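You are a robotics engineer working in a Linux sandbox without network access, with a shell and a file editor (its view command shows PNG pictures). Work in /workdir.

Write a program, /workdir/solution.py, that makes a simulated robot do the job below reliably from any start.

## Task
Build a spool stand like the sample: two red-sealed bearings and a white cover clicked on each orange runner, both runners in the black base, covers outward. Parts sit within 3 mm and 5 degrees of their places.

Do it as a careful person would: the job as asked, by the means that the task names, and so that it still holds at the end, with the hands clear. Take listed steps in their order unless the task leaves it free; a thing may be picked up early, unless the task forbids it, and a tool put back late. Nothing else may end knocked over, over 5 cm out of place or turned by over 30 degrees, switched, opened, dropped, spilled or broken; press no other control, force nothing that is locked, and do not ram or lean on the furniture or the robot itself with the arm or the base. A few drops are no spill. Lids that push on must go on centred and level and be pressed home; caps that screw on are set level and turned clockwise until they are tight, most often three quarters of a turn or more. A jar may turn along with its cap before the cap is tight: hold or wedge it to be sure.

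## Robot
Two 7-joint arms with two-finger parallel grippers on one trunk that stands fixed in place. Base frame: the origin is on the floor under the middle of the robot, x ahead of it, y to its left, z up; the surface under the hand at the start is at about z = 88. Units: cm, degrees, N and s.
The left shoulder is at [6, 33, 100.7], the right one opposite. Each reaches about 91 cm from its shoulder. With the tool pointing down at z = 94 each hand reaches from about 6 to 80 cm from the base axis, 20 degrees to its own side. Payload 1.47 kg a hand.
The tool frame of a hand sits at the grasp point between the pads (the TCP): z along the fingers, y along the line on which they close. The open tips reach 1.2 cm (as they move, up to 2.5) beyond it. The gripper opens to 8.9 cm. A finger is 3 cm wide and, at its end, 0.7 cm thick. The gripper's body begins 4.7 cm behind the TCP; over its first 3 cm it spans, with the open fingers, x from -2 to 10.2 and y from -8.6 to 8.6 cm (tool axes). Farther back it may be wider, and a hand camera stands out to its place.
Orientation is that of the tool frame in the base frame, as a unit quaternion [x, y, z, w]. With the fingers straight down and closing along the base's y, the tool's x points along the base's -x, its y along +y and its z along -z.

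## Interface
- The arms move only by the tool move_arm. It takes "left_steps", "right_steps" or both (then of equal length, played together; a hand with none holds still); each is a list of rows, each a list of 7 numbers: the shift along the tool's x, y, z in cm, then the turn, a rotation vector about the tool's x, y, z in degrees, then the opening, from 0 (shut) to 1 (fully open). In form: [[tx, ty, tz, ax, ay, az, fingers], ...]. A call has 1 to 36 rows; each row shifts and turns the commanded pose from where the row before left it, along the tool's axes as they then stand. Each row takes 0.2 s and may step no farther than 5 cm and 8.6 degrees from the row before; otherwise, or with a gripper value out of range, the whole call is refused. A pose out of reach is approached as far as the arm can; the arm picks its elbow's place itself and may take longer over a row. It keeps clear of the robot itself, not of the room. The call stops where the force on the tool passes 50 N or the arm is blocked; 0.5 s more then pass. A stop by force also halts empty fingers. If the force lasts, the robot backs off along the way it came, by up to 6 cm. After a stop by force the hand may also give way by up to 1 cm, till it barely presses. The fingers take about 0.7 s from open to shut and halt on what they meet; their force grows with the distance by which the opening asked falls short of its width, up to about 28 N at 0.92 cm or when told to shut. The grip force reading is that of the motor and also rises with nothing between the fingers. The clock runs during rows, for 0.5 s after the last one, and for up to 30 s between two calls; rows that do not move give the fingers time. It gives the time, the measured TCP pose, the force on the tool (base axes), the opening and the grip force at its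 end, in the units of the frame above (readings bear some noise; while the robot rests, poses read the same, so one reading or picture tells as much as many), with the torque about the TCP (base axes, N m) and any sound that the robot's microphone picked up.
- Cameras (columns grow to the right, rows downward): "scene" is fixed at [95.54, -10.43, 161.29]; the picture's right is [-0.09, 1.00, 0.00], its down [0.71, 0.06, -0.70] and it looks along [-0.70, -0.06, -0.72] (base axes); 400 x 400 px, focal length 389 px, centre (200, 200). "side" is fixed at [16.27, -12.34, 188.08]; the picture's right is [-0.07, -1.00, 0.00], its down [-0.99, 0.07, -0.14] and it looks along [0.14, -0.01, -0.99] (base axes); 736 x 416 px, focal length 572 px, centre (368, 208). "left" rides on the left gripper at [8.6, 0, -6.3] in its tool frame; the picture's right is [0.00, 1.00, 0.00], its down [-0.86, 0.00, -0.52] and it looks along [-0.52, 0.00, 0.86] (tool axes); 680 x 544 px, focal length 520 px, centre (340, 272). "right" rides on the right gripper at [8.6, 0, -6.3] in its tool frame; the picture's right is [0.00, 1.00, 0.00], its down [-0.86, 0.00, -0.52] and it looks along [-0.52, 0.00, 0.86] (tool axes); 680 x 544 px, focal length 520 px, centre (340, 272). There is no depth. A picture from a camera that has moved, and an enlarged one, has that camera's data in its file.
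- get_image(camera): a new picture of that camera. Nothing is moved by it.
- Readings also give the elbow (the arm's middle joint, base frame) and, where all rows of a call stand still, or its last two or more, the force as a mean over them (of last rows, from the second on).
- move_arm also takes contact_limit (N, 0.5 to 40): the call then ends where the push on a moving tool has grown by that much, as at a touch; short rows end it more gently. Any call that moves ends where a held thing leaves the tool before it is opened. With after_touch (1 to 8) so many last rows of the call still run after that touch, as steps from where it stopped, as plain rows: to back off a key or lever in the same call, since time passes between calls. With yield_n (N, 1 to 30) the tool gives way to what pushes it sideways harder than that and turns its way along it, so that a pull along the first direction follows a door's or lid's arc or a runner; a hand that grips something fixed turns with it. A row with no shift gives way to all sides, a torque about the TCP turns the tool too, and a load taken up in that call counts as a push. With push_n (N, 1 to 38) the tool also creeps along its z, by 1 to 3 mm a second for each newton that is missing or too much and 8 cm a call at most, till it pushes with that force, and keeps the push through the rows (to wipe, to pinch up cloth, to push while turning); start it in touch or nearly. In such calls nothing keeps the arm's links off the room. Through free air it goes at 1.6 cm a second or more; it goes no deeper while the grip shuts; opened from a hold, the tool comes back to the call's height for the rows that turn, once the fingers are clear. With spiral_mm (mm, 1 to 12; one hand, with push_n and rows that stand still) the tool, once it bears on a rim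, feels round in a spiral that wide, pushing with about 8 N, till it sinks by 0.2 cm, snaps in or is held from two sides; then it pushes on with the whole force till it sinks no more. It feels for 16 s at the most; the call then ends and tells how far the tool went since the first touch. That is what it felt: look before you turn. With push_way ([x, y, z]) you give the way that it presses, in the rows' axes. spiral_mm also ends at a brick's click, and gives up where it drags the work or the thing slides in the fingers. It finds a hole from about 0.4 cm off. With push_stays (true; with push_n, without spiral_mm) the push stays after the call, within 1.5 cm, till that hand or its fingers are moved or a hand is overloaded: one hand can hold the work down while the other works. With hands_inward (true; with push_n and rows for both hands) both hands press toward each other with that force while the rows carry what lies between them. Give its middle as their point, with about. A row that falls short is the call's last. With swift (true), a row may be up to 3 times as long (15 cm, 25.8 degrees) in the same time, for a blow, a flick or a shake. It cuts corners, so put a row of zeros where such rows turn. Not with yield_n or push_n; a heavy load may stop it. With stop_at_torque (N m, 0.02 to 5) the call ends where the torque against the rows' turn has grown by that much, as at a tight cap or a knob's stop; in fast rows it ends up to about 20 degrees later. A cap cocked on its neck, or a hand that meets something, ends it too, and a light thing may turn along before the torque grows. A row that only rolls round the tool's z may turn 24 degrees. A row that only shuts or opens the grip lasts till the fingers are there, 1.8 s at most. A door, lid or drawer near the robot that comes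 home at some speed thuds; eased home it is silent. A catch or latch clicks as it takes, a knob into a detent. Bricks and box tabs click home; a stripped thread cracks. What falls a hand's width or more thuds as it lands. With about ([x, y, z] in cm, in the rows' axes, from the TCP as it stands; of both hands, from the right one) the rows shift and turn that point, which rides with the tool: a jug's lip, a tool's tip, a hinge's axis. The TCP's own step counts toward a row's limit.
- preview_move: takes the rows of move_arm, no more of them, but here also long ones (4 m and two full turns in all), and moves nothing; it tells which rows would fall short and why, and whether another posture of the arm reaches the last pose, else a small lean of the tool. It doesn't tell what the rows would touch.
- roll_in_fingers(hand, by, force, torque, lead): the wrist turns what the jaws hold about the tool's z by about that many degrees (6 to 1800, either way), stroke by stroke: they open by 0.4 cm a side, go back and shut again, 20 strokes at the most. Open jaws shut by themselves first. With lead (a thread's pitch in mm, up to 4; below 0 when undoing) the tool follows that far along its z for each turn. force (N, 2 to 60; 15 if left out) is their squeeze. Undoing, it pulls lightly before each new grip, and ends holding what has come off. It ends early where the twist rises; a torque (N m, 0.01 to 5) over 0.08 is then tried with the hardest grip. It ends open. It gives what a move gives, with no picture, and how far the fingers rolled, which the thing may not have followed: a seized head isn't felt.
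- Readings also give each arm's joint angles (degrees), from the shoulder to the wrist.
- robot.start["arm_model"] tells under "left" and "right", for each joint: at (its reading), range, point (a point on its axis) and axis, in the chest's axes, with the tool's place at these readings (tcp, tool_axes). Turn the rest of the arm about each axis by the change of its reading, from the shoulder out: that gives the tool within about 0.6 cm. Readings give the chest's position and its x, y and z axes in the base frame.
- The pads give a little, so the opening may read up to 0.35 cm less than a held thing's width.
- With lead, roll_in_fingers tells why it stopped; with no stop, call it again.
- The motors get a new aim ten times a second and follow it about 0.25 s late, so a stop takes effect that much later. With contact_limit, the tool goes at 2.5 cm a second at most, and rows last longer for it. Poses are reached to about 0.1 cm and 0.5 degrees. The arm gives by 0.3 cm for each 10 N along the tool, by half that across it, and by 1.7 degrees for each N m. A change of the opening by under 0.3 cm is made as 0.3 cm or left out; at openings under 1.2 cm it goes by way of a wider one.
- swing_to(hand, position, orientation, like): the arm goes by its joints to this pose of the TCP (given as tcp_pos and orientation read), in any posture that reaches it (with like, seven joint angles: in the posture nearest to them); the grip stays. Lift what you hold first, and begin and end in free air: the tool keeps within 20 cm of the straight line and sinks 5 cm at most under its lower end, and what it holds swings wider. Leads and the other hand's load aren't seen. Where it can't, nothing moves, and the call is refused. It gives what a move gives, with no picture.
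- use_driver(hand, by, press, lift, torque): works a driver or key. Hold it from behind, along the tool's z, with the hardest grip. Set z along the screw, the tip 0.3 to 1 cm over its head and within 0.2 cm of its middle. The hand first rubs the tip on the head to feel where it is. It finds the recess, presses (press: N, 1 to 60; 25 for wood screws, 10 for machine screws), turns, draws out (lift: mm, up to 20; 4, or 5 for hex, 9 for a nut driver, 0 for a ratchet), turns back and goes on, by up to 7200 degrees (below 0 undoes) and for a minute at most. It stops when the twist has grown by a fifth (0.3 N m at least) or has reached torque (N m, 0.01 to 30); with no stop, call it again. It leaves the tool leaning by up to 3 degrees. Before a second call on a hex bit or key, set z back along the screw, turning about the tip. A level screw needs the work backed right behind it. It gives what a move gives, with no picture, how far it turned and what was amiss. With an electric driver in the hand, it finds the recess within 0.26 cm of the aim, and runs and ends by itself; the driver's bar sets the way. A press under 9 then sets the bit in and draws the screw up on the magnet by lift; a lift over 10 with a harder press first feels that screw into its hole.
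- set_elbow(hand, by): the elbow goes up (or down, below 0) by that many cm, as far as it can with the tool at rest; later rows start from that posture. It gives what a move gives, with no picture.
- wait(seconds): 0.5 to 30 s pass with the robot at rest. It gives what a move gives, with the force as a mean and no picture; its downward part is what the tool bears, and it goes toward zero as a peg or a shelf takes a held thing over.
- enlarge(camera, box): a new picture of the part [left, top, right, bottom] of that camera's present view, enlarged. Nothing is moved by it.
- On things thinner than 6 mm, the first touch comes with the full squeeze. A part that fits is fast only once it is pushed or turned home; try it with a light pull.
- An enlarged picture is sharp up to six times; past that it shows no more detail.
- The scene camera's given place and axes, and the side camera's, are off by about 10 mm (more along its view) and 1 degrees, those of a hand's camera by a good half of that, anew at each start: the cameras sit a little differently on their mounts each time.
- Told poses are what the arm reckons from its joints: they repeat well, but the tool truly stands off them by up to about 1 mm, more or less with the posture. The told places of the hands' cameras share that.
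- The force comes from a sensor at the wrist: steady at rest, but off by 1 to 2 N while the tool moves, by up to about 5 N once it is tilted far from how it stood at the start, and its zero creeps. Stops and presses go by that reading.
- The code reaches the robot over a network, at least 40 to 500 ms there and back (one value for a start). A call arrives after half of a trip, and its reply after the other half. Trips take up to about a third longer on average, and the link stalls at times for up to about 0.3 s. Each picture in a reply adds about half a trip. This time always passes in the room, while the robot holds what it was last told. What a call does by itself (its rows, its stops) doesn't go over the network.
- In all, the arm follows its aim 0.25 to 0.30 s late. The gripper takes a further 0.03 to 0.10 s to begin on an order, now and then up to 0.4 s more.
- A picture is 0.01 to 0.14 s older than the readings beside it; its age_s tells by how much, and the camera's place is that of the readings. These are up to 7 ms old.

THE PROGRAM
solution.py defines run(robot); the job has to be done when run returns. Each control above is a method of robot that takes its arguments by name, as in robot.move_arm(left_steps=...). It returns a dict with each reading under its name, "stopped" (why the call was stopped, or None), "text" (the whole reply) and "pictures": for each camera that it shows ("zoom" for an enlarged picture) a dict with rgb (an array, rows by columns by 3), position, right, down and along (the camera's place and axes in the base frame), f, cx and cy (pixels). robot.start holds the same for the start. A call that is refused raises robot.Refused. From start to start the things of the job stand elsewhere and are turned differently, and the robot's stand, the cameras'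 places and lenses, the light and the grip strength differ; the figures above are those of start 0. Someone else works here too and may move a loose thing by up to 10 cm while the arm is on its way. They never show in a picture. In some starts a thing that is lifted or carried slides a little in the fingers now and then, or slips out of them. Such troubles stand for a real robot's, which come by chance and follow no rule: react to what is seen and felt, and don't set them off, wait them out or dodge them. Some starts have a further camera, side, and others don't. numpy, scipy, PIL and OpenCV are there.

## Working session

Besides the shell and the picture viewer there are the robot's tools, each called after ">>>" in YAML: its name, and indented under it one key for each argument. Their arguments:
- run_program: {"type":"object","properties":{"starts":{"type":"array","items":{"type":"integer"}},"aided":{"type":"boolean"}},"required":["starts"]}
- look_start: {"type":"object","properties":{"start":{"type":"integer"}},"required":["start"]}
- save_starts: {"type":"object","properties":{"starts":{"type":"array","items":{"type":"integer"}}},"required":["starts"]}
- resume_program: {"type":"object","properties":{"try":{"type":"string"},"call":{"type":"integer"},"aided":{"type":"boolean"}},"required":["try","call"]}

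Start 0 reads:
time: 0.0
left_tcp_pos: [39.11, -1.07, 117.0]
left_orientation: [0.0, 1.0, 0.0, -0.001]
left_wrist_force: [0.0, 0.0, 0.0]
left_wrist_torque: [0.0, 0.0, 0.0]
left_grip_width: 8.87
left_gripper_force: 0.0
left_joint angles: [39.4, 3.3, 6.8, 79.4, -0.3, 97.3, -133.9]
left_elbow: [11.02, 28.1, 129.59]
right_tcp_pos: [36.51, -39.44, 122.5]
right_orientation: [0.0, 1.0, 0.0, 0.001]
right_wrist_force: [0.0, 0.0, 0.0]
right_wrist_torque: [0.0, 0.0, 0.0]
right_grip_width: 8.87
right_gripper_force: 0.1
right_joint angles: [-69.3, -32.0, 33.0, 95.4, 18.0, 111.2, 146.3]
right_elbow: [4.49, -21.01, 127.91]
chest position: [0.01, 0.0, 100.68]
chest axes: [[1.0, 0.0, 0.0], [0.0, 1.0, 0.0], [0.0, 0.0, 1.0]]
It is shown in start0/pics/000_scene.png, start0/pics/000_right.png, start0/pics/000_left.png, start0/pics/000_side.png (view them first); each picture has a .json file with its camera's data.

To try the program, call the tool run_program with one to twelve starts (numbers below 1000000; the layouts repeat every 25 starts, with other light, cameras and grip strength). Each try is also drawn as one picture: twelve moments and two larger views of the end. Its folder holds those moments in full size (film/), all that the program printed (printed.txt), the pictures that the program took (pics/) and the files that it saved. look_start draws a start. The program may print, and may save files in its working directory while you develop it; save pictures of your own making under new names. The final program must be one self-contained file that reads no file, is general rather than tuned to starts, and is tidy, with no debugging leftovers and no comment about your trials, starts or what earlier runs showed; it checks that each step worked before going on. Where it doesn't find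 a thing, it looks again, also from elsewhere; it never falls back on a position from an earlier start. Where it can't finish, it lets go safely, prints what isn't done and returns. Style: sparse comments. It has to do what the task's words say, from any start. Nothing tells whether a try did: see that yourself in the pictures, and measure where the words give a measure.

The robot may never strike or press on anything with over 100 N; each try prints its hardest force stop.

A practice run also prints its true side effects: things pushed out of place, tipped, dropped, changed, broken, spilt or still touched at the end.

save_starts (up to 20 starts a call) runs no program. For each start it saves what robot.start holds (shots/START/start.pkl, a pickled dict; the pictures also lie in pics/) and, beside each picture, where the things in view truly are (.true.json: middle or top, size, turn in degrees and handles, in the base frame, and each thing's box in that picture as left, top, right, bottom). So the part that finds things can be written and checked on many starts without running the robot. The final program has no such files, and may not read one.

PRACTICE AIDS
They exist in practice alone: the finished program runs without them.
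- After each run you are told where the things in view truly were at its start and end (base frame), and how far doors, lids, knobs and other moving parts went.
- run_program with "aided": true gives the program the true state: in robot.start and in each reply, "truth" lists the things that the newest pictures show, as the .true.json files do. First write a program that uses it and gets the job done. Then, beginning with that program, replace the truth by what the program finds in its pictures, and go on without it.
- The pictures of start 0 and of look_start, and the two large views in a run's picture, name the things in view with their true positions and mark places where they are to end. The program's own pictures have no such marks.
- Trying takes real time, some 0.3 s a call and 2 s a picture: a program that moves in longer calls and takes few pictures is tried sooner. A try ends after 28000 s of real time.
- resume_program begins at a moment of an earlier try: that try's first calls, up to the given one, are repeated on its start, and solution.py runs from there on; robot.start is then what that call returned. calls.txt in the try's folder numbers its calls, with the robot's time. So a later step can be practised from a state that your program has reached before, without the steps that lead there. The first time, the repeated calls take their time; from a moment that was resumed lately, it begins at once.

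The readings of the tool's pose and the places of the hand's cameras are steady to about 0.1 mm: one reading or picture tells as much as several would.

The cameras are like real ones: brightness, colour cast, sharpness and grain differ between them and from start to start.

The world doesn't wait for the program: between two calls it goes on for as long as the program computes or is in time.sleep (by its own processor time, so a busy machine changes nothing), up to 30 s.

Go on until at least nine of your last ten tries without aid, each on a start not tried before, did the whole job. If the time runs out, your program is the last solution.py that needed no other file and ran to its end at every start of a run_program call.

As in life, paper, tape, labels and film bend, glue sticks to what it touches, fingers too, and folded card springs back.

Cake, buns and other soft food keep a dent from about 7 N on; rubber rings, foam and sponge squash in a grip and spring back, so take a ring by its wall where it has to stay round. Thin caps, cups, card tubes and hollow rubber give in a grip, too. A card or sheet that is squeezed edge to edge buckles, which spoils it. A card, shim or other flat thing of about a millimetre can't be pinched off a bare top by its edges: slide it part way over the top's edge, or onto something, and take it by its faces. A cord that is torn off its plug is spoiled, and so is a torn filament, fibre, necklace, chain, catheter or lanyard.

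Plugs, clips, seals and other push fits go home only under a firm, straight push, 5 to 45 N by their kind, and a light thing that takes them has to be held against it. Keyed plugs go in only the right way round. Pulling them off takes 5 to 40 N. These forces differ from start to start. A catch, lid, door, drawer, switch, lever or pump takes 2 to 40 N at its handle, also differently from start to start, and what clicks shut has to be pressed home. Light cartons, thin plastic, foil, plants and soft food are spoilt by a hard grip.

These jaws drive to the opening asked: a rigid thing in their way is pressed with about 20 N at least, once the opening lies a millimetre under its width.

```bash
cd /workdir; ls -laR . | head -50; cat start0/pics/*.json; nproc; free -g
```

```text
.:
total 16
drwxr-xr-x  4 agent agent 4096 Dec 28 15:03 .
drwxr-xr-x 22 root  root  4096 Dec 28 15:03 ..
drwxr-xr-x  2 agent agent 4096 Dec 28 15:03 pics
drwxr-xr-x  3 agent agent 4096 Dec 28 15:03 start0

./pics:
total 8
drwxr-xr-x 2 agent agent 4096 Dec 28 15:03 .
drwxr-xr-x 4 agent agent 4096 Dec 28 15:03 ..

./start0:
total 12
drwxr-xr-x 3 agent agent 4096 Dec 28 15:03 .
drwxr-xr-x 4 agent agent 4096 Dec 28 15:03 ..
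drwxr-xr-x 2 agent agent 4096 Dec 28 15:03 pics

./start0/pics:
total 1724
drwxr-xr-x 2 agent agent   4096 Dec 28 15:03 .
drwxr-xr-x 3 agent agent   4096 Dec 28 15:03 ..
-rw-r--r-- 1 agent agent    193 Jan  1  1970 000_left.json
-rw-r--r-- 1 agent agent 461579 Jan  1  1970 000_left.png
-rw-r--r-- 1 agent agent    195 Jan  1  1970 000_right.json
-rw-r--r-- 1 agent agent 536896 Jan  1  1970 000_right.png
-rw-r--r-- 1 agent agent    197 Jan  1  1970 000_scene.json
-rw-r--r-- 1 agent agent 267467 Jan  1  1970 000_scene.png
-rw-r--r-- 1 agent agent    197 Jan  1  1970 000_side.json
-rw-r--r-- 1 agent agent 465790 Jan  1  1970 000_side.png
{"position": [30.43, -1.08, 123.27], "right": [0.0003, 1.0, -0.0025], "down": [0.8564, 0.001, 0.5164], "along": [0.5164, -0.0023, -0.8564], "f": 520.1, "cx": 340.0, "cy": 272.0, "age_s": 0.045}{"position": [27.88, -39.46, 128.77], "right": [0.0001, 1.0, -0.0018], "down": [0.8549, 0.0009, 0.5188], "along": [0.5188, -0.0016, -0.8549], "f": 520.1, "cx": 340.0, "cy": 272.0, "age_s": 0.047}{"position": [95.54, -10.43, 161.29], "right": [-0.0871, 0.9962, 0.0], "down": [0.7136, 0.0624, -0.6978], "along": [-0.6952, -0.0608, -0.7163], "f": 389.4, "cx": 200.0, "cy": 200.0, "age_s": 0.082}{"position": [16.27, -12.34, 188.08], "right": [-0.0658, -0.9978, 0.0], "down": [-0.9884, 0.0652, -0.1374], "along": [0.1371, -0.009, -0.9905], "f": 571.5, "cx": 368.0, "cy": 208.0, "age_s": 0.077}2
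               total        used        free      shared  buff/cache   available
Mem:               3           0           3           0           0           3
Swap:              0           0           0
```

View /workdir/start0/pics/000_scene.png

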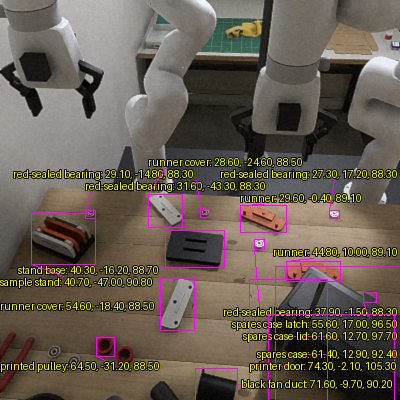

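View /workdir/start0/pics/000_right.png

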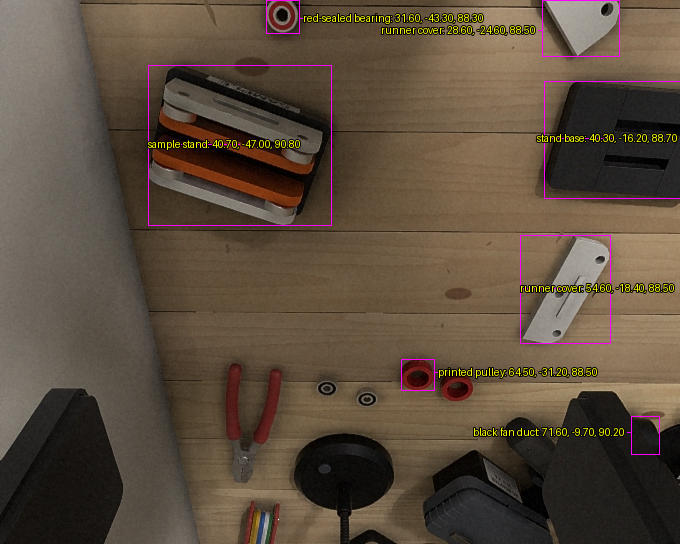

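View /workdir/start0/pics/000_left.png

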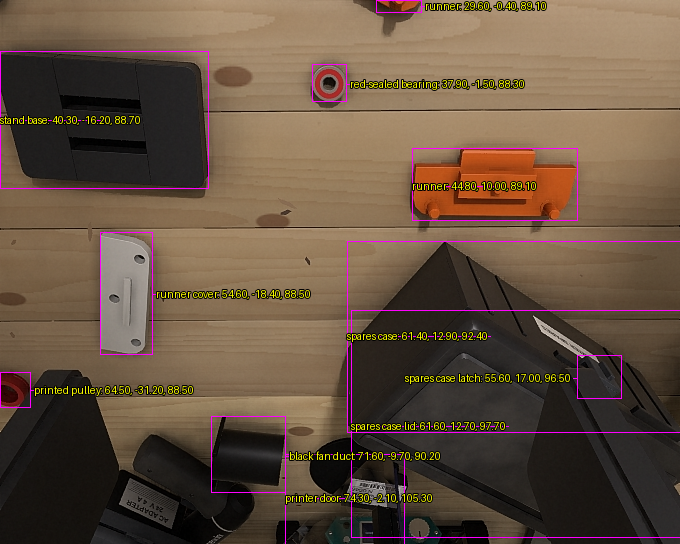

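View /workdir/start0/pics/000_side.png

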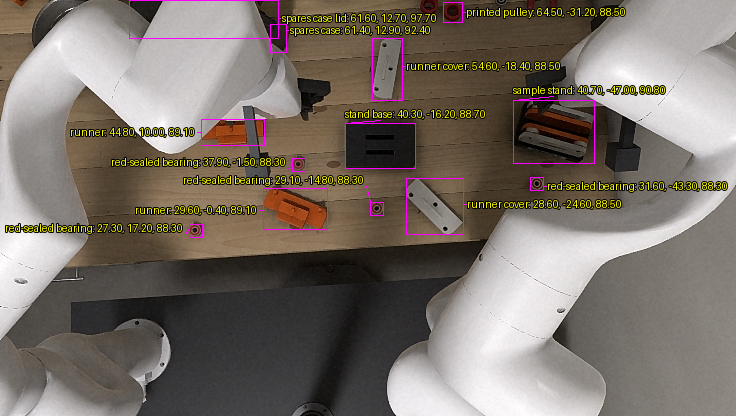

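>>> save_starts:
  starts: [0,1,2,3,4,5,6,7,8,9,10,11]

```text
shots/0: start.pkl, pics/000_scene.true.json, pics/000_right.true.json, pics/000_left.true.json, pics/000_side.true.json
shots/1: start.pkl, pics/000_scene.true.json, pics/000_right.true.json, pics/000_left.true.json, pics/000_side.true.json
shots/2: start.pkl, pics/000_scene.true.json, pics/000_right.true.json, pics/000_left.true.json, pics/000_side.true.json
shots/3: start.pkl, pics/000_scene.true.json, pics/000_right.true.json, pics/000_left.true.json, pics/000_side.true.json
shots/4: start.pkl, pics/000_scene.true.json, pics/000_right.true.json, pics/000_left.true.json, pics/000_side.true.json
shots/5: start.pkl, pics/000_scene.true.json, pics/000_right.true.json, pics/000_left.true.json, pics/000_side.true.json
shots/6: start.pkl, pics/000_scene.true.json, pics/000_right.true.json, pics/000_left.true.json, pics/000_side.true.json
shots/7: start.pkl, pics/000_scene.true.json, pics/000_right.true.json, pics/000_left.true.json, pics/000_side.true.json
shots/8: start.pkl, pics/000_scene.true.json, pics/000_right.true.json, pics/000_left.true.json, pics/000_side.true.json
shots/9: start.pkl, pics/000_scene.true.json, pics/000_right.true.json, pics/000_left.true.json, pics/000_side.true.json
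shots/10: start.pkl, pics/000_scene.true.json, pics/000_right.true.json, pics/000_left.true.json, pics/000_side.true.json
shots/11: start.pkl, pics/000_scene.true.json, pics/000_right.true.json, pics/000_left.true.json, pics/000_side.true.json
```

```bash
cd /workdir; ls -R shots | head -40; cat shots/0/pics/*left*.true.json; python3 -c "import cv2, scipy, numpy; print(cv2.__version__, scipy.__version__, numpy.__version__)"; python3 --version; pip list 2>/dev/null
```

```text
shots:
0
1
10
11
2
3
4
5
6
7
8
9

shots/0:
pics
start.pkl

shots/0/pics:
000_left.json
000_left.png
000_left.true.json
000_right.json
000_right.png
000_right.true.json
000_scene.json
000_scene.png
000_scene.true.json
000_side.json
000_side.png
000_side.true.json

shots/1:
pics
start.pkl

shots/1/pics:
000_left.json
000_left.png
000_left.true.json
{"time_s": 0.0, "things": [{"name": "stand base", "centre": [40.3, -16.2, 88.7], "size": [12.4, 8.0, 1.5], "yaw": 86.0, "tilt": 0, "foot_top_z": [88.0, 89.5], "box": [0, 51, 208, 188]}, {"name": "runner", "centre": [29.6, -0.4, 89.1], "size": [11.2, 4.8, 2.2], "yaw": -116.0, "tilt": 0, "foot_top_z": [88.0, 90.2], "box": [376, 0, 421, 12]}, {"name": "red-sealed bearing", "centre": [31.6, -43.3, 88.3], "size": [2.2, 2.2, 0.7], "yaw": 8.0, "tilt": 0, "foot_top_z": [88.0, 88.7]}, {"name": "red-sealed bearing", "centre": [27.3, 17.2, 88.3], "size": [2.2, 2.2, 0.7], "yaw": 62.0, "tilt": 0, "foot_top_z": [88.0, 88.7]}, {"name": "runner", "centre": [44.8, 10.0, 89.1], "size": [11.2, 4.8, 2.2], "yaw": -91.0, "tilt": 0, "foot_top_z": [88.0, 90.2], "box": [412, 148, 577, 220]}, {"name": "red-sealed bearing", "centre": [37.9, -1.5, 88.3], "size": [2.2, 2.2, 0.7], "yaw": -121.0, "tilt": 0, "foot_top_z": [88.0, 88.7], "box": [312, 64, 346, 101]}, {"name": "red-sealed bearing",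 "centre": [29.1, -14.8, 88.3], "size": [2.2, 2.2, 0.7], "yaw": 55.0, "tilt": 0, "foot_top_z": [88.0, 88.7]}, {"name": "runner cover", "centre": [28.6, -24.6, 88.5], "size": [11.2, 3.7, 1.1], "yaw": 41.0, "tilt": 0, "foot_top_z": [88.0, 89.1]}, {"name": "runner cover", "centre": [54.6, -18.4, 88.5], "size": [11.2, 3.7, 1.1], "yaw": -14.0, "tilt": 0, "foot_top_z": [88.0, 89.1], "box": [100, 232, 152, 354]}, {"name": "spares case latch", "centre": [55.6, 17.0, 96.5], "handles": [[55.2, 17.3, 96.5]], "moves": "slides", "axis": [-0.58, -0.82, 0.0], "now": 0.0, "shut_open": [0.0, 2.6], "box": [577, 355, 621, 398]}, {"name": "spares case lid", "centre": [61.6, 12.7, 97.7], "handles": [[59.3, 21.7, 97.4]], "moves": "turns", "axis": [0.58, 0.82, 0.0], "pivot": [67.1, 8.9, 96.8], "now": -0.0, "shut_open": [0.0, 96.0], "box": [351, 310, 680, 537]}, {"name": "sample stand", "centre": [40.7, -47.0, 90.8], "size": [12.4, 8.0, 5.5], "yaw": -110.0, "tilt": 0, "foot_top_z": [88.0, 93.5]}, {"name": "spares case", "centre": [61.4, 12.9, 92.4], "size": [23.0, 13.4, 8.8], "yaw": -125.0, "tilt": 0, "foot_top_z": [88.0, 96.8], "box": [347, 241, 680, 432]}, {"name": "printer door", "centre": [74.3, -2.1, 105.3], "handles": [[65.7, 2.0, 104.0]], "moves": "turns", "axis": [0.0, 0.0, 1.0], "pivot": [84.4, -8.3, 88.0], "now": 57.1, "shut_open": [0.0, 100.0], "box": [285, 454, 404, 544]}, {"name": "black fan duct", "centre": [71.6, -9.7, 90.2], "size": [6.2, 5.4, 4.4], "yaw": -99.0, "tilt": 0, "foot_top_z": [88.0, 92.4], "box": [211, 416, 285, 492]}, {"name": "printed pulley", "centre": [64.5, -31.2, 88.5], "size": [3.2, 3.2, 1.1], "yaw": -90.0, "tilt": 0, "foot_top_z": [88.0, 89.1], "box": [0, 372, 30, 407]}]}4.12.0 1.16.1 2.3.5
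Python 3.13.15
```

>>> save_starts:
  starts: [12,13,14,15,16,17,18,19,20,21,22,23,24]

```text
shots/12: start.pkl, pics/000_scene.true.json, pics/000_right.true.json, pics/000_left.true.json, pics/000_side.true.json
shots/13: start.pkl, pics/000_scene.true.json, pics/000_right.true.json, pics/000_left.true.json, pics/000_side.true.json
shots/14: start.pkl, pics/000_scene.true.json, pics/000_right.true.json, pics/000_left.true.json, pics/000_side.true.json
shots/15: start.pkl, pics/000_scene.true.json, pics/000_right.true.json, pics/000_left.true.json, pics/000_side.true.json
shots/16: start.pkl, pics/000_scene.true.json, pics/000_right.true.json, pics/000_left.true.json, pics/000_side.true.json
shots/17: start.pkl, pics/000_scene.true.json, pics/000_right.true.json, pics/000_left.true.json, pics/000_side.true.json
shots/18: start.pkl, pics/000_scene.true.json, pics/000_right.true.json, pics/000_left.true.json, pics/000_side.true.json
shots/19: start.pkl, pics/000_scene.true.json, pics/000_right.true.json, pics/000_left.true.json, pics/000_side.true.json
shots/20: start.pkl, pics/000_scene.true.json, pics/000_right.true.json, pics/000_left.true.json, pics/000_side.true.json
shots/21: start.pkl, pics/000_scene.true.json, pics/000_right.true.json, pics/000_left.true.json, pics/000_side.true.json
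shots/22: start.pkl, pics/000_scene.true.json, pics/000_right.true.json, pics/000_left.true.json, pics/000_side.true.json
shots/23: start.pkl, pics/000_scene.true.json, pics/000_right.true.json, pics/000_left.true.json, pics/000_side.true.json
shots/24: start.pkl, pics/000_scene.true.json, pics/000_right.true.json, pics/000_left.true.json, pics/000_side.true.json
```

```bash
cd /workdir; cat > show.py <<'E'
import json,pickle,glob,sys
import numpy as np
for s in range(25):
    try: d=pickle.load(open(f'shots/{s}/start.pkl','rb'))
    except: continue
    th={}
    for f in glob.glob(f'shots/{s}/pics/*.true.json'):
        for t in json.load(open(f))['things']:
            th[(t['name'],tuple(t['centre']))]=t
    print('== start',s,list(d['pictures']),d['left_tcp_pos'],d['right_tcp_pos'],d['left_orientation'],d['right_orientation'],d['chest position'], d['pictures']['scene']['position'], d['pictures']['left']['f'], d['pictures']['left']['rgb'].shape)
    for k,t in sorted(th.items()):
        if t['name'] in('stand base','runner','runner cover','red-sealed bearing','sample stand'):
            print('  ',t['name'],t['centre'],t.get('size'),t.get('yaw'),t.get('tilt'),t.get('foot_top_z'))
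    print('   others:',[(t['name'],t['centre']) for k,t in sorted(th.items()) if t['name'] not in('stand base','runner','runner cover','red-sealed bearing','sample stand')])
E
python3 show.py | head -160; python3 -c "
import pickle
d=pickle.load(open('shots/0/start.pkl','rb'))
for k,v in d.items():
    if k!='pictures': print(k,':',v)
print(d['pictures']['left'].keys())"
```

```text
== start 0 ['scene', 'right', 'left', 'side'] [39.11, -1.07, 117.0] [36.51, -39.44, 122.5] [0.0, 1.0, 0.0, -0.001] [0.0, 1.0, 0.0, 0.001] [0.01, 0.0, 100.68] [ 95.54 -10.43 161.29] 520.1 (544, 680, 3)
   red-sealed bearing [27.3, 17.2, 88.3] [2.2, 2.2, 0.7] 62.0 0 [88.0, 88.7]
   red-sealed bearing [29.1, -14.8, 88.3] [2.2, 2.2, 0.7] 55.0 0 [88.0, 88.7]
   red-sealed bearing [31.6, -43.3, 88.3] [2.2, 2.2, 0.7] 8.0 0 [88.0, 88.7]
   red-sealed bearing [37.9, -1.5, 88.3] [2.2, 2.2, 0.7] -121.0 0 [88.0, 88.7]
   runner [29.6, -0.4, 89.1] [11.2, 4.8, 2.2] -116.0 0 [88.0, 90.2]
   runner [44.8, 10.0, 89.1] [11.2, 4.8, 2.2] -91.0 0 [88.0, 90.2]
   runner cover [28.6, -24.6, 88.5] [11.2, 3.7, 1.1] 41.0 0 [88.0, 89.1]
   runner cover [54.6, -18.4, 88.5] [11.2, 3.7, 1.1] -14.0 0 [88.0, 89.1]
   sample stand [40.7, -47.0, 90.8] [12.4, 8.0, 5.5] -110.0 0 [88.0, 93.5]
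   stand base [40.3, -16.2, 88.7] [12.4, 8.0, 1.5] 86.0 0 [88.0, 89.5]
   others: [('black fan duct', [71.6, -9.7, 90.2]), ('printed pulley', [64.5, -31.2, 88.5]), ('printer door', [74.3, -2.1, 105.3]), ('spares case', [61.4, 12.9, 92.4]), ('spares case latch', [55.6, 17.0, 96.5]), ('spares case lid', [61.6, 12.7, 97.7])]
== start 1 ['scene', 'right', 'left', 'side'] [36.65, 13.69, 112.77] [34.8, -17.88, 120.91] [0.0, 1.0, -0.001, -0.001] [0.001, 1.0, -0.001, -0.001] [0.0, -0.0, 100.69] [125.5   -6.99 147.32] 520.1 (544, 680, 3)
   red-sealed bearing [49.1, -15.2, 88.3] [2.2, 2.2, 0.7] 158.0 0 [88.0, 88.7]
   red-sealed bearing [54.5, -9.3, 88.3] [2.2, 2.2, 0.7] -112.0 0 [88.0, 88.7]
   red-sealed bearing [69.3, 8.0, 88.3] [2.2, 2.2, 0.7] 156.0 0 [88.0, 88.7]
   red-sealed bearing [82.0, -1.3, 88.3] [2.2, 2.2, 0.7] -41.0 0 [88.0, 88.7]
   runner [53.5, 0.9, 89.1] [11.2, 4.8, 2.2] 64.0 0 [88.0, 90.2]
   runner [63.0, 7.6, 89.1] [11.2, 4.8, 2.2] -88.0 0 [88.0, 90.2]
   runner cover [54.1, -27.1, 88.5] [11.2, 3.7, 1.1] -105.0 0 [88.0, 89.1]
   runner cover [67.8, -28.0, 88.5] [11.2, 3.7, 1.1] 33.0 0 [88.0, 89.1]
   stand base [67.1, -10.5, 88.7] [12.4, 8.0, 1.5] -150.0 0 [88.0, 89.5]
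   others: []
== start 2 ['scene', 'right', 'left', 'side'] [37.3, 11.94, 115.98] [30.86, -24.11, 115.02] [0.001, 1.0, 0.0, 0.0] [0.0, 1.0, 0.0, 0.0] [-0.01, 0.0, 100.68] [ 70.51  30.65 169.95] 520.1 (544, 680, 3)
   red-sealed bearing [33.7, -18.5, 88.3] [2.2, 2.2, 0.7] 28.0 0 [88.0, 88.7]
   red-sealed bearing [39.1, 2.9, 88.3] [2.2, 2.2, 0.7] 96.0 0 [88.0, 88.7]
   red-sealed bearing [39.6, -18.3, 88.3] [2.2, 2.2, 0.7] 5.0 0 [88.0, 88.7]
   red-sealed bearing [49.3, 2.9, 88.3] [2.2, 2.2, 0.7] 44.0 0 [88.0, 88.7]
   runner [33.6, 19.6, 89.1] [11.2, 4.8, 2.2] -127.0 0 [88.0, 90.2]
   runner [45.4, 13.3, 89.1] [11.2, 4.8, 2.2] -108.0 0 [88.0, 90.2]
   runner cover [42.4, -3.9, 88.5] [11.2, 3.7, 1.1] -7.0 0 [88.0, 89.1]
   runner cover [57.8, -6.5, 88.5] [11.2, 3.7, 1.1] -3.0 0 [88.0, 89.1]
   sample stand [39.6, -39.4, 90.8] [12.4, 8.0, 5.5] -146.0 0 [88.0, 93.5]
   stand base [53.0, -19.1, 88.7] [12.4, 8.0, 1.5] -1.0 0 [88.0, 89.5]
   others: [('printer door', [79.3, 2.9, 105.3]), ('spares case', [66.4, 17.9, 92.4]), ('spares case latch', [60.6, 22.0, 96.5]), ('spares case lid', [66.6, 17.7, 97.7])]
== start 3 ['scene', 'right', 'left', 'side'] [37.4, 11.38, 118.26] [33.17, -20.88, 120.17] [0.003, 1.0, 0.0, 0.001] [0.003, 1.0, -0.002, -0.001] [-0.01, 0.0, 100.69] [ 81.32  25.24 172.22] 520.1 (544, 680, 3)
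   red-sealed bearing [49.2, -12.0, 88.3] [2.2, 2.2, 0.7] 30.0 0 [88.0, 88.7]
   red-sealed bearing [53.2, 13.2, 88.3] [2.2, 2.2, 0.7] -118.0 0 [88.0, 88.7]
   red-sealed bearing [56.0, -27.4, 88.3] [2.2, 2.2, 0.7] 63.0 0 [88.0, 88.7]
   red-sealed bearing [76.6, -20.0, 88.3] [2.2, 2.2, 0.7] 12.0 0 [88.0, 88.7]
   runner [55.2, -0.7, 89.1] [11.2, 4.8, 2.2] 179.0 0 [88.0, 90.2]
   runner [65.6, 10.1, 89.1] [11.2, 4.8, 2.2] -109.0 0 [88.0, 90.2]
   runner cover [62.7, -22.7, 88.5] [11.2, 3.7, 1.1] -90.0 0 [88.0, 89.1]
   runner cover [72.4, -25.5, 88.5] [11.2, 3.7, 1.1] -2.0 0 [88.0, 89.1]
   stand base [70.1, -9.1, 88.7] [12.4, 8.0, 1.5] -17.0 0 [88.0, 89.5]
   others: []
== start 4 ['scene', 'right', 'left', 'side'] [36.76, 13.49, 115.07] [35.06, -17.48, 117.15] [0.0, 1.0, 0.0, 0.0] [0.0, 1.0, 0.0, 0.0] [-0.0, 0.01, 100.7] [ 77.78  32.62 162.07] 520.1 (544, 680, 3)
   red-sealed bearing [47.3, -29.0, 88.3] [2.2, 2.2, 0.7] 169.0 0 [88.0, 88.7]
   red-sealed bearing [47.8, -8.9, 88.3] [2.2, 2.2, 0.7] 117.0 0 [88.0, 88.7]
   red-sealed bearing [49.0, -24.6, 88.3] [2.2, 2.2, 0.7] 96.0 0 [88.0, 88.7]
   red-sealed bearing [53.0, 0.1, 88.3] [2.2, 2.2, 0.7] -50.0 0 [88.0, 88.7]
   runner [36.1, 5.4, 89.1] [11.2, 4.8, 2.2] -111.0 0 [88.0, 90.2]
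   runner [47.9, 10.6, 89.1] [11.2, 4.8, 2.2] -86.0 0 [88.0, 90.2]
   runner cover [34.5, -21.7, 88.5] [11.2, 3.7, 1.1] -84.0 0 [88.0, 89.1]
   runner cover [36.8, -8.2, 88.5] [11.2, 3.7, 1.1] -99.0 0 [88.0, 89.1]
   sample stand [43.4, -41.3, 90.8] [12.4, 8.0, 5.5] -103.0 0 [88.0, 93.5]
   stand base [60.4, -9.8, 88.7] [12.4, 8.0, 1.5] -90.0 0 [88.0, 89.5]
   others: [('printer door', [79.3, 2.9, 105.3]), ('spares case', [66.4, 17.9, 92.4]), ('spares case latch', [60.6, 22.0, 96.5]), ('spares case lid', [66.6, 17.7, 97.7])]
== start 5 ['scene', 'right', 'left', 'side'] [37.62, 10.9, 117.43] [34.79, -18.05, 114.78] [0.0, 1.0, 0.0, 0.0] [0.001, 1.0, 0.0, -0.001] [0.01, -0.0, 100.69] [ 67.96  36.91 170.64] 520.1 (544, 680, 3)
   red-sealed bearing [54.6, 8.9, 88.3] [2.2, 2.2, 0.7] -9.0 0 [88.0, 88.7]
   red-sealed bearing [56.6, -12.9, 88.3] [2.2, 2.2, 0.7] 72.0 0 [88.0, 88.7]
   red-sealed bearing [65.3, -1.3, 88.3] [2.2, 2.2, 0.7] -129.0 0 [88.0, 88.7]
   red-sealed bearing [70.2, -15.7, 88.3] [2.2, 2.2, 0.7] 168.0 0 [88.0, 88.7]
   runner [56.0, -0.3, 89.1] [11.2, 4.8, 2.2] -96.0 0 [88.0, 90.2]
   runner [62.8, 13.8, 89.1] [11.2, 4.8, 2.2] -107.0 0 [88.0, 90.2]
   runner cover [53.2, -32.3, 88.5] [11.2, 3.7, 1.1] -68.0 0 [88.0, 89.1]
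   runner cover [72.4, -24.4, 88.5] [11.2, 3.7, 1.1] 157.0 0 [88.0, 89.1]
   stand base [80.0, -11.2, 88.7] [12.4, 8.0, 1.5] 56.0 0 [88.0, 89.5]
   others: []
== start 6 ['scene', 'right', 'left', 'side'] [37.06, 12.67, 118.08] [35.14, -17.32, 115.34] [0.0, 1.0, 0.0, 0.0] [0.001, 1.0, 0.0, 0.0] [-0.0, -0.01, 100.68] [ 69.79  48.86 154.97] 520.1 (544, 680, 3)
   red-sealed bearing [33.0, -18.1, 88.3] [2.2, 2.2, 0.7] 36.0 0 [88.0, 88.7]
   red-sealed bearing [33.8, 1.8, 88.3] [2.2, 2.2, 0.7] 3.0 0 [88.0, 88.7]
   red-sealed bearing [38.7, -29.1, 88.3] [2.2, 2.2, 0.7] -3.0 0 [88.0, 88.7]
   red-sealed bearing [48.8, 23.1, 88.3] [2.2, 2.2, 0.7] -154.0 0 [88.0, 88.7]
   runner [33.9, 13.6, 89.1] [11.2, 4.8, 2.2] 83.0 0 [88.0, 90.2]
   runner [45.0, 10.5, 89.1] [11.2, 4.8, 2.2] -106.0 0 [88.0, 90.2]
   runner cover [33.5, -8.9, 88.5] [11.2, 3.7, 1.1] 43.0 0 [88.0, 89.1]
   runner cover [48.2, -23.4, 88.5] [11.2, 3.7, 1.1] 27.0 0 [88.0, 89.1]
   sample stand [45.0, -39.5, 90.8] [12.4, 8.0, 5.5] -110.0 0 [88.0, 93.5]
   stand base [48.8, -8.1, 88.7] [12.4, 8.0, 1.5] 157.0 0 [88.0, 89.5]
   others: [('printed pulley', [69.5, -26.2, 88.5]), ('spares case', [66.4, 17.9, 92.4]), ('spares case latch', [60.6, 22.0, 96.5]), ('spares case lid', [66.6, 17.7, 97.7])]
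== start 7 ['scene', 'right', 'left', 'side'] [37.48, 11.34, 120.36] [31.77, -22.85, 120.35] [0.0, 1.0, 0.0, 0.0] [0.0, 1.0, 0.0, 0.0] [-0.02, -0.01, 100.71] [ 98.8  -44.72 170.54] 520.1 (544, 680, 3)
   red-sealed bearing [56.3, 15.6, 88.3] [2.2, 2.2, 0.7] 51.0 0 [88.0, 88.7]
   red-sealed bearing [63.8, -20.6, 88.3] [2.2, 2.2, 0.7] -38.0 0 [88.0, 88.7]
   red-sealed bearing [65.6, 12.7, 88.3] [2.2, 2.2, 0.7] -105.0 0 [88.0, 88.7]
   red-sealed bearing [67.3, -15.8, 88.3] [2.2, 2.2, 0.7] -44.0 0 [88.0, 88.7]
   runner [53.8, -8.7, 89.1] [11.2, 4.8, 2.2] -108.0 0 [88.0, 90.2]
   runner [64.0, -6.3, 89.1] [11.2, 4.8, 2.2] -103.0 0 [88.0, 90.2]
   runner cover [54.8, -22.3, 88.5] [11.2, 3.7, 1.1] 177.0 0 [88.0, 89.1]
   runner cover [64.2, -33.0, 88.5] [11.2, 3.7, 1.1] -176.0 0 [88.0, 89.1]
   stand base [77.2, -11.7, 88.7] [12.4, 8.0, 1.5] -98.0 0 [88.0, 89.5]
   others: []
== start 8 ['scene', 'right', 'left', 'side'] [37.35, 11.63, 119.83] [33.04, -20.95, 122.79] [0.0, 1.0, 0.0, 0.0] [0.0, 1.0, -0.002, 0.001] [-0.0, 0.02, 100.68] [130.89  30.34 180.03] 520.1 (544, 680, 3)
   red-sealed bearing [55.0, -9.6, 88.3] [2.2, 2.2, 0.7] 102.0 0 [88.0, 88.7]
   red-sealed bearing [55.6, -4.1, 88.3] [2.2, 2.2, 0.7] 67.0 0 [88.0, 88.7]
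   red-sealed bearing [65.5, -22.5, 88.3] [2.2, 2.2, 0.7] -140.0 0 [88.0, 88.7]
   red-sealed bearing [68.5, -34.3, 88.3] [2.2, 2.2, 0.7] -32.0 0 [88.0, 88.7]
   runner [55.9, 10.2, 89.1] [11.2, 4.8, 2.2] -100.0 0 [88.0, 90.2]
   runner [69.4, 10.7, 89.1] [11.2, 4.8, 2.2] -100.0 0 [88.0, 90.2]
   runner cover [56.6, -21.3, 88.5] [11.2, 3.7, 1.1] -87.0 0 [88.0, 89.1]
   runner cover [76.1, -22.8, 88.5] [11.2, 3.7, 1.1] -100.0 0 [88.0, 89.1]
   stand base [68.3, -8.3, 88.7] [12.4, 8.0, 1.5] -6.0 0 [88.0, 89.5]
   others: []
== start 9 ['scene', 'right', 'left', 'side'] [31.53, 5.56, 122.56] [34.19, -19.11, 119.88] [0.0, 1.0, 0.0, 0.0] [0.0, 1.0, -0.001, 0.001] [-0.01, 0.01, 100.72] [ 76.59  22.43 167.93] 520.1 (544, 680, 3)
   red-sealed bearing [37.4, -10.1, 88.3] [2.2, 2.2, 0.7] 62.0 0 [88.0, 88.7]
   red-sealed bearing [38.0, 1.2, 88.3] [2.2, 2.2, 0.7] 158.0 0 [88.0, 88.7]
   red-sealed bearing [38.7, -3.6, 88.3] [2.2, 2.2, 0.7] -101.0 0 [88.0, 88.7]
   red-sealed bearing [57.0, -19.0, 88.3] [2.2, 2.2, 0.7] 125.0 0 [88.0, 88.7]
   runner [35.4, 15.9, 89.1] [11.2, 4.8, 2.2] 73.0 0 [88.0, 90.2]
   runner [47.6, 13.6, 89.1] [11.2, 4.8, 2.2] -75.0 0 [88.0, 90.2]
   runner cover [34.2, -24.8, 88.5] [11.2, 3.7, 1.1] -73.0 0 [88.0, 89.1]
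   runner cover [45.4, -25.1, 88.5] [11.2, 3.7, 1.1] 116.0 0 [88.0, 89.1]
   sample stand [47.1, -41.9, 90.8] [12.4, 8.0, 5.5] -125.0 0 [88.0, 93.5]
   stand base [51.2, -6.5, 88.7] [12.4, 8.0, 1.5] 57.0 0 [88.0, 89.5]
   others: [('spares case latch', [60.6, 22.0, 96.5]), ('spares case lid', [66.6, 17.7, 97.7])]
== start 10 ['scene', 'right', 'left', 'side'] [38.09, 9.12, 111.96] [33.06, -21.08, 114.01] [0.001, 1.0, 0.0, 0.001] [0.0, 1.0, 0.0, 0.001] [-0.01, 0.0, 100.69] [ 89.99  43.25 152.36] 520.1 (544, 680, 3)
   red-sealed bearing [52.5, -15.1, 88.3] [2.2, 2.2, 0.7] -139.0 0 [88.0, 88.7]
   red-sealed bearing [57.0, -8.4, 88.3] [2.2, 2.2, 0.7] -169.0 0 [88.0, 88.7]
   red-sealed bearing [64.1, 17.9, 88.3] [2.2, 2.2, 0.7] -20.0 0 [88.0, 88.7]
   red-sealed bearing [70.1, -20.4, 88.3] [2.2, 2.2, 0.7] 159.0 0 [88.0, 88.7]
   runner [57.8, 1.8, 89.1] [11.2, 4.8, 2.2] -90.0 0 [88.0, 90.2]
   runner [79.9, -4.3, 89.1] [11.2, 4.8, 2.2] 87.0 0 [88.0, 90.2]
   runner cover [53.6, -26.5, 88.5] [11.2, 3.7, 1.1] -84.0 0 [88.0, 89.1]
   runner cover [62.3, -22.4, 88.5] [11.2, 3.7, 1.1] 66.0 0 [88.0, 89.1]
   stand base [68.0, -7.0, 88.7] [12.4, 8.0, 1.5] -90.0 0 [88.0, 89.5]
   others: []
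== start 11 ['scene', 'right', 'left', 'side'] [37.63, 10.73, 120.81] [32.87, -21.27, 118.46] [0.001, 1.0, 0.0, 0.0] [0.0, 1.0, 0.0, 0.0] [0.0, -0.01, 100.7] [ 92.3   38.83 149.07] 520.1 (544, 680, 3)
   red-sealed bearing [52.3, -15.0, 88.3] [2.2, 2.2, 0.7] 30.0 0 [88.0, 88.7]
   red-sealed bearing [60.3, 8.0, 88.3] [2.2, 2.2, 0.7] -135.0 0 [88.0, 88.7]
   red-sealed bearing [65.5, 4.6, 88.3] [2.2, 2.2, 0.7] -111.0 0 [88.0, 88.7]
   red-sealed bearing [74.2, -11.6, 88.3] [2.2, 2.2, 0.7] -60.0 0 [88.0, 88.7]
   runner [49.3, 12.4, 89.1] [11.2, 4.8, 2.2] 23.0 0 [88.0, 90.2]
   runner [50.6, -1.0, 89.1] [11.2, 4.8, 2.2] -102.0 0 [88.0, 90.2]
   runner cover [50.5, -30.1, 88.5] [11.2, 3.7, 1.1] 53.0 0 [88.0, 89.1]
   runner cover [66.8, -27.5, 88.5] [11.2, 3.7, 1.1] 175.0 0 [88.0, 89.1]
   stand base [65.3, -12.3, 88.7] [12.4, 8.0, 1.5] -87.0 0 [88.0, 89.5]
   others: []
== start 12 ['scene', 'right', 'left', 'side'] [37.25, 11.8, 118.38] [34.56, -18.39, 115.32] [0.001, 1.0, 0.0, 0.0] [0.0, 1.0, 0.0, 0.001] [0.02, 0.01, 100.7] [109.72 -38.82 166.15] 520.1 (544, 680, 3)
   red-sealed bearing [51.1, -5.9, 88.3] [2.2, 2.2, 0.7] -178.0 0 [88.0, 88.7]
   red-sealed bearing [58.1, -6.7, 88.3] [2.2, 2.2, 0.7] 3.0 0 [88.0, 88.7]
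   red-sealed bearing [64.1, -5.9, 88.3] [2.2, 2.2, 0.7] 72.0 0 [88.0, 88.7]
   red-sealed bearing [70.6, -32.1, 88.3] [2.2, 2.2, 0.7] 117.0 0 [88.0, 88.7]
   runner [53.7, 10.1, 89.1] [11.2, 4.8, 2.2] -75.0 0 [88.0, 90.2]
   runner [64.3, 5.0, 89.1] [11.2, 4.8, 2.2] -116.0 0 [88.0, 90.2]
   runner cover [55.2, -15.8, 88.5] [11.2, 3.7, 1.1] -169.0 0 [88.0, 89.1]
   runner cover [59.3, -30.1, 88.5] [11.2, 3.7, 1.1] -114.0 0 [88.0, 89.1]
   stand base [77.3, -16.0, 88.7] [12.4, 8.0, 1.5] 125.0 0 [88.0, 89.5]
   others: []
== start 13 ['scene', 'right', 'left', 'side'] [36.49, 14.08, 122.64] [34.27, -19.1, 116.97] [0.002, 1.0, -0.001, 0.0] [0.002, 1.0, 0.0, -0.001] [-0.01, -0.0, 100.69] [ 89.63  31.03 157.2 ] 520.1 (544, 680, 3)
   red-sealed bearing [49.3, -9.8, 88.3] [2.2, 2.2, 0.7] -150.0 0 [88.0, 88.7]
   red-sealed bearing [55.4, -14.7, 88.3] [2.2, 2.2, 0.7] -50.0 0 [88.0, 88.7]
   red-sealed bearing [57.3, -0.7, 88.3] [2.2, 2.2, 0.7] 63.0 0 [88.0, 88.7]
   red-sealed bearing [58.3, -7.3, 88.3] [2.2, 2.2, 0.7] -62.0 0 [88.0, 88.7]
   runner [52.8, 10.7, 89.1] [11.2, 4.8, 2.2] -50.0 0 [88.0, 90.2]
   runner [66.6, 7.2, 89.1] [11.2, 4.8, 2.2] -48.0 0 [88.0, 90.2]
   runner cover [55.9, -23.6, 88.5] [11.2, 3.7, 1.1] -91.0 0 [88.0, 89.1]
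   runner cover [69.4, -23.0, 88.5] [11.2, 3.7, 1.1] 8.0 0 [88.0, 89.1]
   sample stand [62.6, -38.0, 90.8] [12.4, 8.0, 5.5] -139.0 0 [88.0, 93.5]
   stand base [69.2, -8.4, 88.7] [12.4, 8.0, 1.5] -59.0 0 [88.0, 89.5]
   others: []
stopped : None
text : time: 0.0
left_tcp_pos: [39.11, -1.07, 117.0]
left_orientation: [0.0, 1.0, 0.0, -0.001]
left_wrist_force: [0.0, 0.0, 0.0]
left_wrist_torque: [0.0, 0.0, 0.0]
left_grip_width: 8.87
left_gripper_force: 0.0
left_joint angles: [39.4, 3.3, 6.8, 79.4, -0.3, 97.3, -133.9]
left_elbow: [11.02, 28.1, 129.59]
right_tcp_pos: [36.51, -39.44, 122.5]
right_orientation: [0.0, 1.0, 0.0, 0.001]
right_wrist_force: [0.0, 0.0, 0.0]
right_wrist_torque: [0.0, 0.0, 0.0]
right_grip_width: 8.87
right_gripper_force: 0.1
right_joint angles: [-69.3, -32.0, 33.0, 95.4, 18.0, 111.2, 146.3]
right_elbow: [4.49, -21.01, 127.91]
chest position: [0.01, 0.0, 100.68]
chest axes: [[1.0, 0.0, 0.0], [0.0, 1.0, 0.0], [0.0, 0.0, 1.0]]
time : 0.0
left_tcp_pos : [39.11, -1.07, 117.0]
left_orientation : [0.0, 1.0, 0.0, -0.001]
left_wrist_force : [0.0, 0.0, 0.0]
left_wrist_torque : [0.0, 0.0, 0.0]
left_grip_width : 8.87
left_gripper_force : 0.0
left_joint angles : [39.4, 3.3, 6.8, 79.4, -0.3, 97.3, -133.9]
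left_elbow : [11.02, 28.1, 129.59]
right_tcp_pos : [36.51, -39.44, 122.5]
right_orientation : [0.0, 1.0, 0.0, 0.001]
right_wrist_force : [0.0, 0.0, 0.0]
right_wrist_torque : [0.0, 0.0, 0.0]
right_grip_width : 8.87
right_gripper_force : 0.1
right_joint angles : [-69.3, -32.0, 33.0, 95.4, 18.0, 111.2, 146.3]
right_elbow : [4.49, -21.01, 127.91]
chest position : [0.01, 0.0, 100.68]
chest axes : [[1.0, 0.0, 0.0], [0.0, 1.0, 0.0], [0.0, 0.0, 1.0]]
arm_model : {'left': {'at': [39.35, 3.34, 6.79, 79.39, -0.3, 97.31, -133.92], 'range': [[-175.0, 175.0], [-116.0, 118.0], [-175.0, 175.0], [-3.0, 181.0], [-175.0, 175.0], [-95.0, 178.0], [-175.0, 175.0]], 'point': [[6.0, 33.0, 0.0], [6.0, 33.0, 0.0], [7.32, 31.92, 29.25], [10.95, 28.14, 28.95], [33.88, 4.41, 40.98], [33.88, 4.41, 40.98], [39.13, -1.07, 31.28]], 'axis': [[0.0, 0.0, -1.0], [0.6341, 0.7733, 0.0], [-0.0451, 0.037, -0.9983], [0.7208, 0.6931, -0.0069], [-0.6881, 0.7144, -0.1269], [0.7204, 0.6936, -0.0016], [0.0014, 0.0008, 1.0]], 'slides': [False, False, False, False, False, False, False], 'tcp': [39.11, -1.08, 16.3], 'tool_axes': [[-1.0, 0.0, 0.0015], [0.0, 1.0, -0.0008], [-0.0014, -0.0008, -1.0]]}, 'right': {'at': [-69.27, -31.96, 32.98, 95.39, 18.04, 111.19, 146.29], 'range': [[-175.0, 175.0], [-116.0, 118.0], [-175.0, 175.0], [-3.0, 181.0], [-175.0, 175.0], [-95.0, 178.0], [-175.0, 175.0]], 'point': [[6.0, -33.0, 0.0], [6.0, -33.0, 0.0], [0.51, -18.49, 24.86], [4.51, -20.98, 27.19], [30.16, -35.22, 46.47], [30.16, -35.22, 46.47], [36.5, -39.44, 36.78]], 'axis': [[0.0, 0.0, 1.0], [0.9353, 0.3539, 0.0], [-0.1874, 0.4951, 0.8484], [0.6211, 0.7288, -0.2881], [0.7752, -0.5174, 0.3624], [0.555, 0.8319, 0.0005], [0.0011, -0.0001, -1.0]], 'slides': [False, False, False, False, False, False, False], 'tcp': [36.52, -39.44, 21.8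], 'tool_axes': [[-1.0, 0.0, -0.0011], [0.0, 1.0, -0.0001], [0.0011, -0.0001, -1.0]]}}
dict_keys(['position', 'right', 'down', 'along', 'f', 'cx', 'cy', 'age_s', 'rgb'])Traceback (most recent call last):
  File "/workdir/show.py", line 13, in <module>
    print('  ',t['name'],t['centre'],t.get('size'),t.get('yaw'),t.get('tilt'),t.get('foot_top_z'))
    ~~~~~^^^^^^^^^^^^^^^^^^^^^^^^^^^^^^^^^^^^^^^^^^^^^^^^^^^^^^^^^^^^^^^^^^^^^^^^^^^^^^^^^^^^^^^^^
BrokenPipeError: [Errno 32] Broken pipe
```

```bash
cd /workdir; cat > show.py <<'E'
import json,pickle,glob,sys
import numpy as np
for s in range(14,25):
    d=pickle.load(open(f'shots/{s}/start.pkl','rb'))
    th={}
    for f in glob.glob(f'shots/{s}/pics/*.true.json'):
        for t in json.load(open(f))['things']:
            th[(t['name'],tuple(t['centre']))]=t
    ab={'stand base':'B','runner':'R','runner cover':'C','red-sealed bearing':'b','sample stand':'S'}
    print(s,len(d['pictures']),' '.join(f"{ab.get(t['name'],t['name'][:8])}({t['centre'][0]:.0f},{t['centre'][1]:.0f}"+(f",{t.get('yaw'):.0f})" if t['name'] in ab and ab[t['name']]!='b' else ')') for k,t in sorted(th.items())))
E
python3 show.py; mkdir -p v; python3 -c "
import cv2,numpy as np
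ims=[cv2.imread(f'shots/{s}/pics/000_scene.png') for s in range(12)]
cv2.imwrite('v/m1.png',np.vstack([np.hstack(ims[i*4:i*4+4]) for i in range(3)]))
"
```

```text
14 4 printer (79,3) b(30,12) b(42,-31) b(45,-19) b(50,-10) R(37,-1,-104) R(48,1,-81) C(33,-28,99) C(57,-21,39) S(50,-38,-90) spares c(66,18) spares c(61,22) spares c(67,18) B(59,-8,-3)
15 4 b(51,-21) b(57,-10) b(65,-7) b(66,-31) R(49,-2,116) R(60,0,-87) C(50,-34,-103) C(61,-33,-93) B(71,-18,-25)
16 4 printer (79,3) b(33,-11) b(38,-17) b(39,-8) b(45,-4) R(35,8,51) R(47,15,-79) C(40,-27,-93) C(49,-18,122) S(43,-42,-129) spares c(66,18) spares c(61,22) spares c(67,18) B(55,-6,-178)
17 4 printer (79,3) b(32,-21) b(34,-12) b(51,4) b(57,-1) R(34,11,-149) R(49,15,-86) C(40,-22,179) C(57,-22,164) S(48,-37,-99) spares c(66,18) spares c(61,22) spares c(67,18) B(46,-5,-87)
18 4 b(37,17) b(43,2) b(56,-7) b(64,-7) R(34,6,-95) R(50,8,-91) C(38,-21,83) C(50,-26,-63) S(50,-42,-130) spares c(66,18) spares c(61,22) spares c(67,18) B(48,-10,89)
19 4 printer (79,3) b(33,-8) b(37,-3) b(41,2) b(49,2) R(35,20,120) R(49,12,-99) C(36,-18,-90) C(52,-23,172) S(46,-41,-111) spares c(66,18) spares c(61,22) spares c(67,18) B(54,-12,8)
20 4 b(52,4) b(55,-2) b(61,-2) b(67,-26) R(52,22,-28) R(60,9,-72) C(50,-26,-83) C(57,-24,-86) S(53,-41,-130) B(70,-14,-139)
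21 4 b(51,-6) b(54,-21) b(65,-6) b(69,-15) R(56,11,81) R(65,8,-80) C(58,-14,-175) C(65,-24,170) S(61,-38,-98) B(81,-6,104)
22 4 b(41,-29) b(42,12) b(42,-17) b(44,-8) R(45,2,-56) R(57,14,-106) C(53,-22,-50) C(65,-21,94) S(51,-42,-119) spares c(76,18) spares c(71,22) spares c(77,18) B(63,-5,93)
23 4 b(55,-14) b(56,16) b(57,-8) b(58,-25) R(50,-3,88) R(63,3,-78) C(55,-31,-174) C(66,-14,-170) S(60,-45,-144) spares c(76,17) B(71,-30,-175)
24 4 b(51,-19) b(61,-3) b(62,-12) b(65,-18) R(56,14,-82) R(67,9,-110) C(56,-28,-117) C(72,-25,113) B(72,-10,-7)
```

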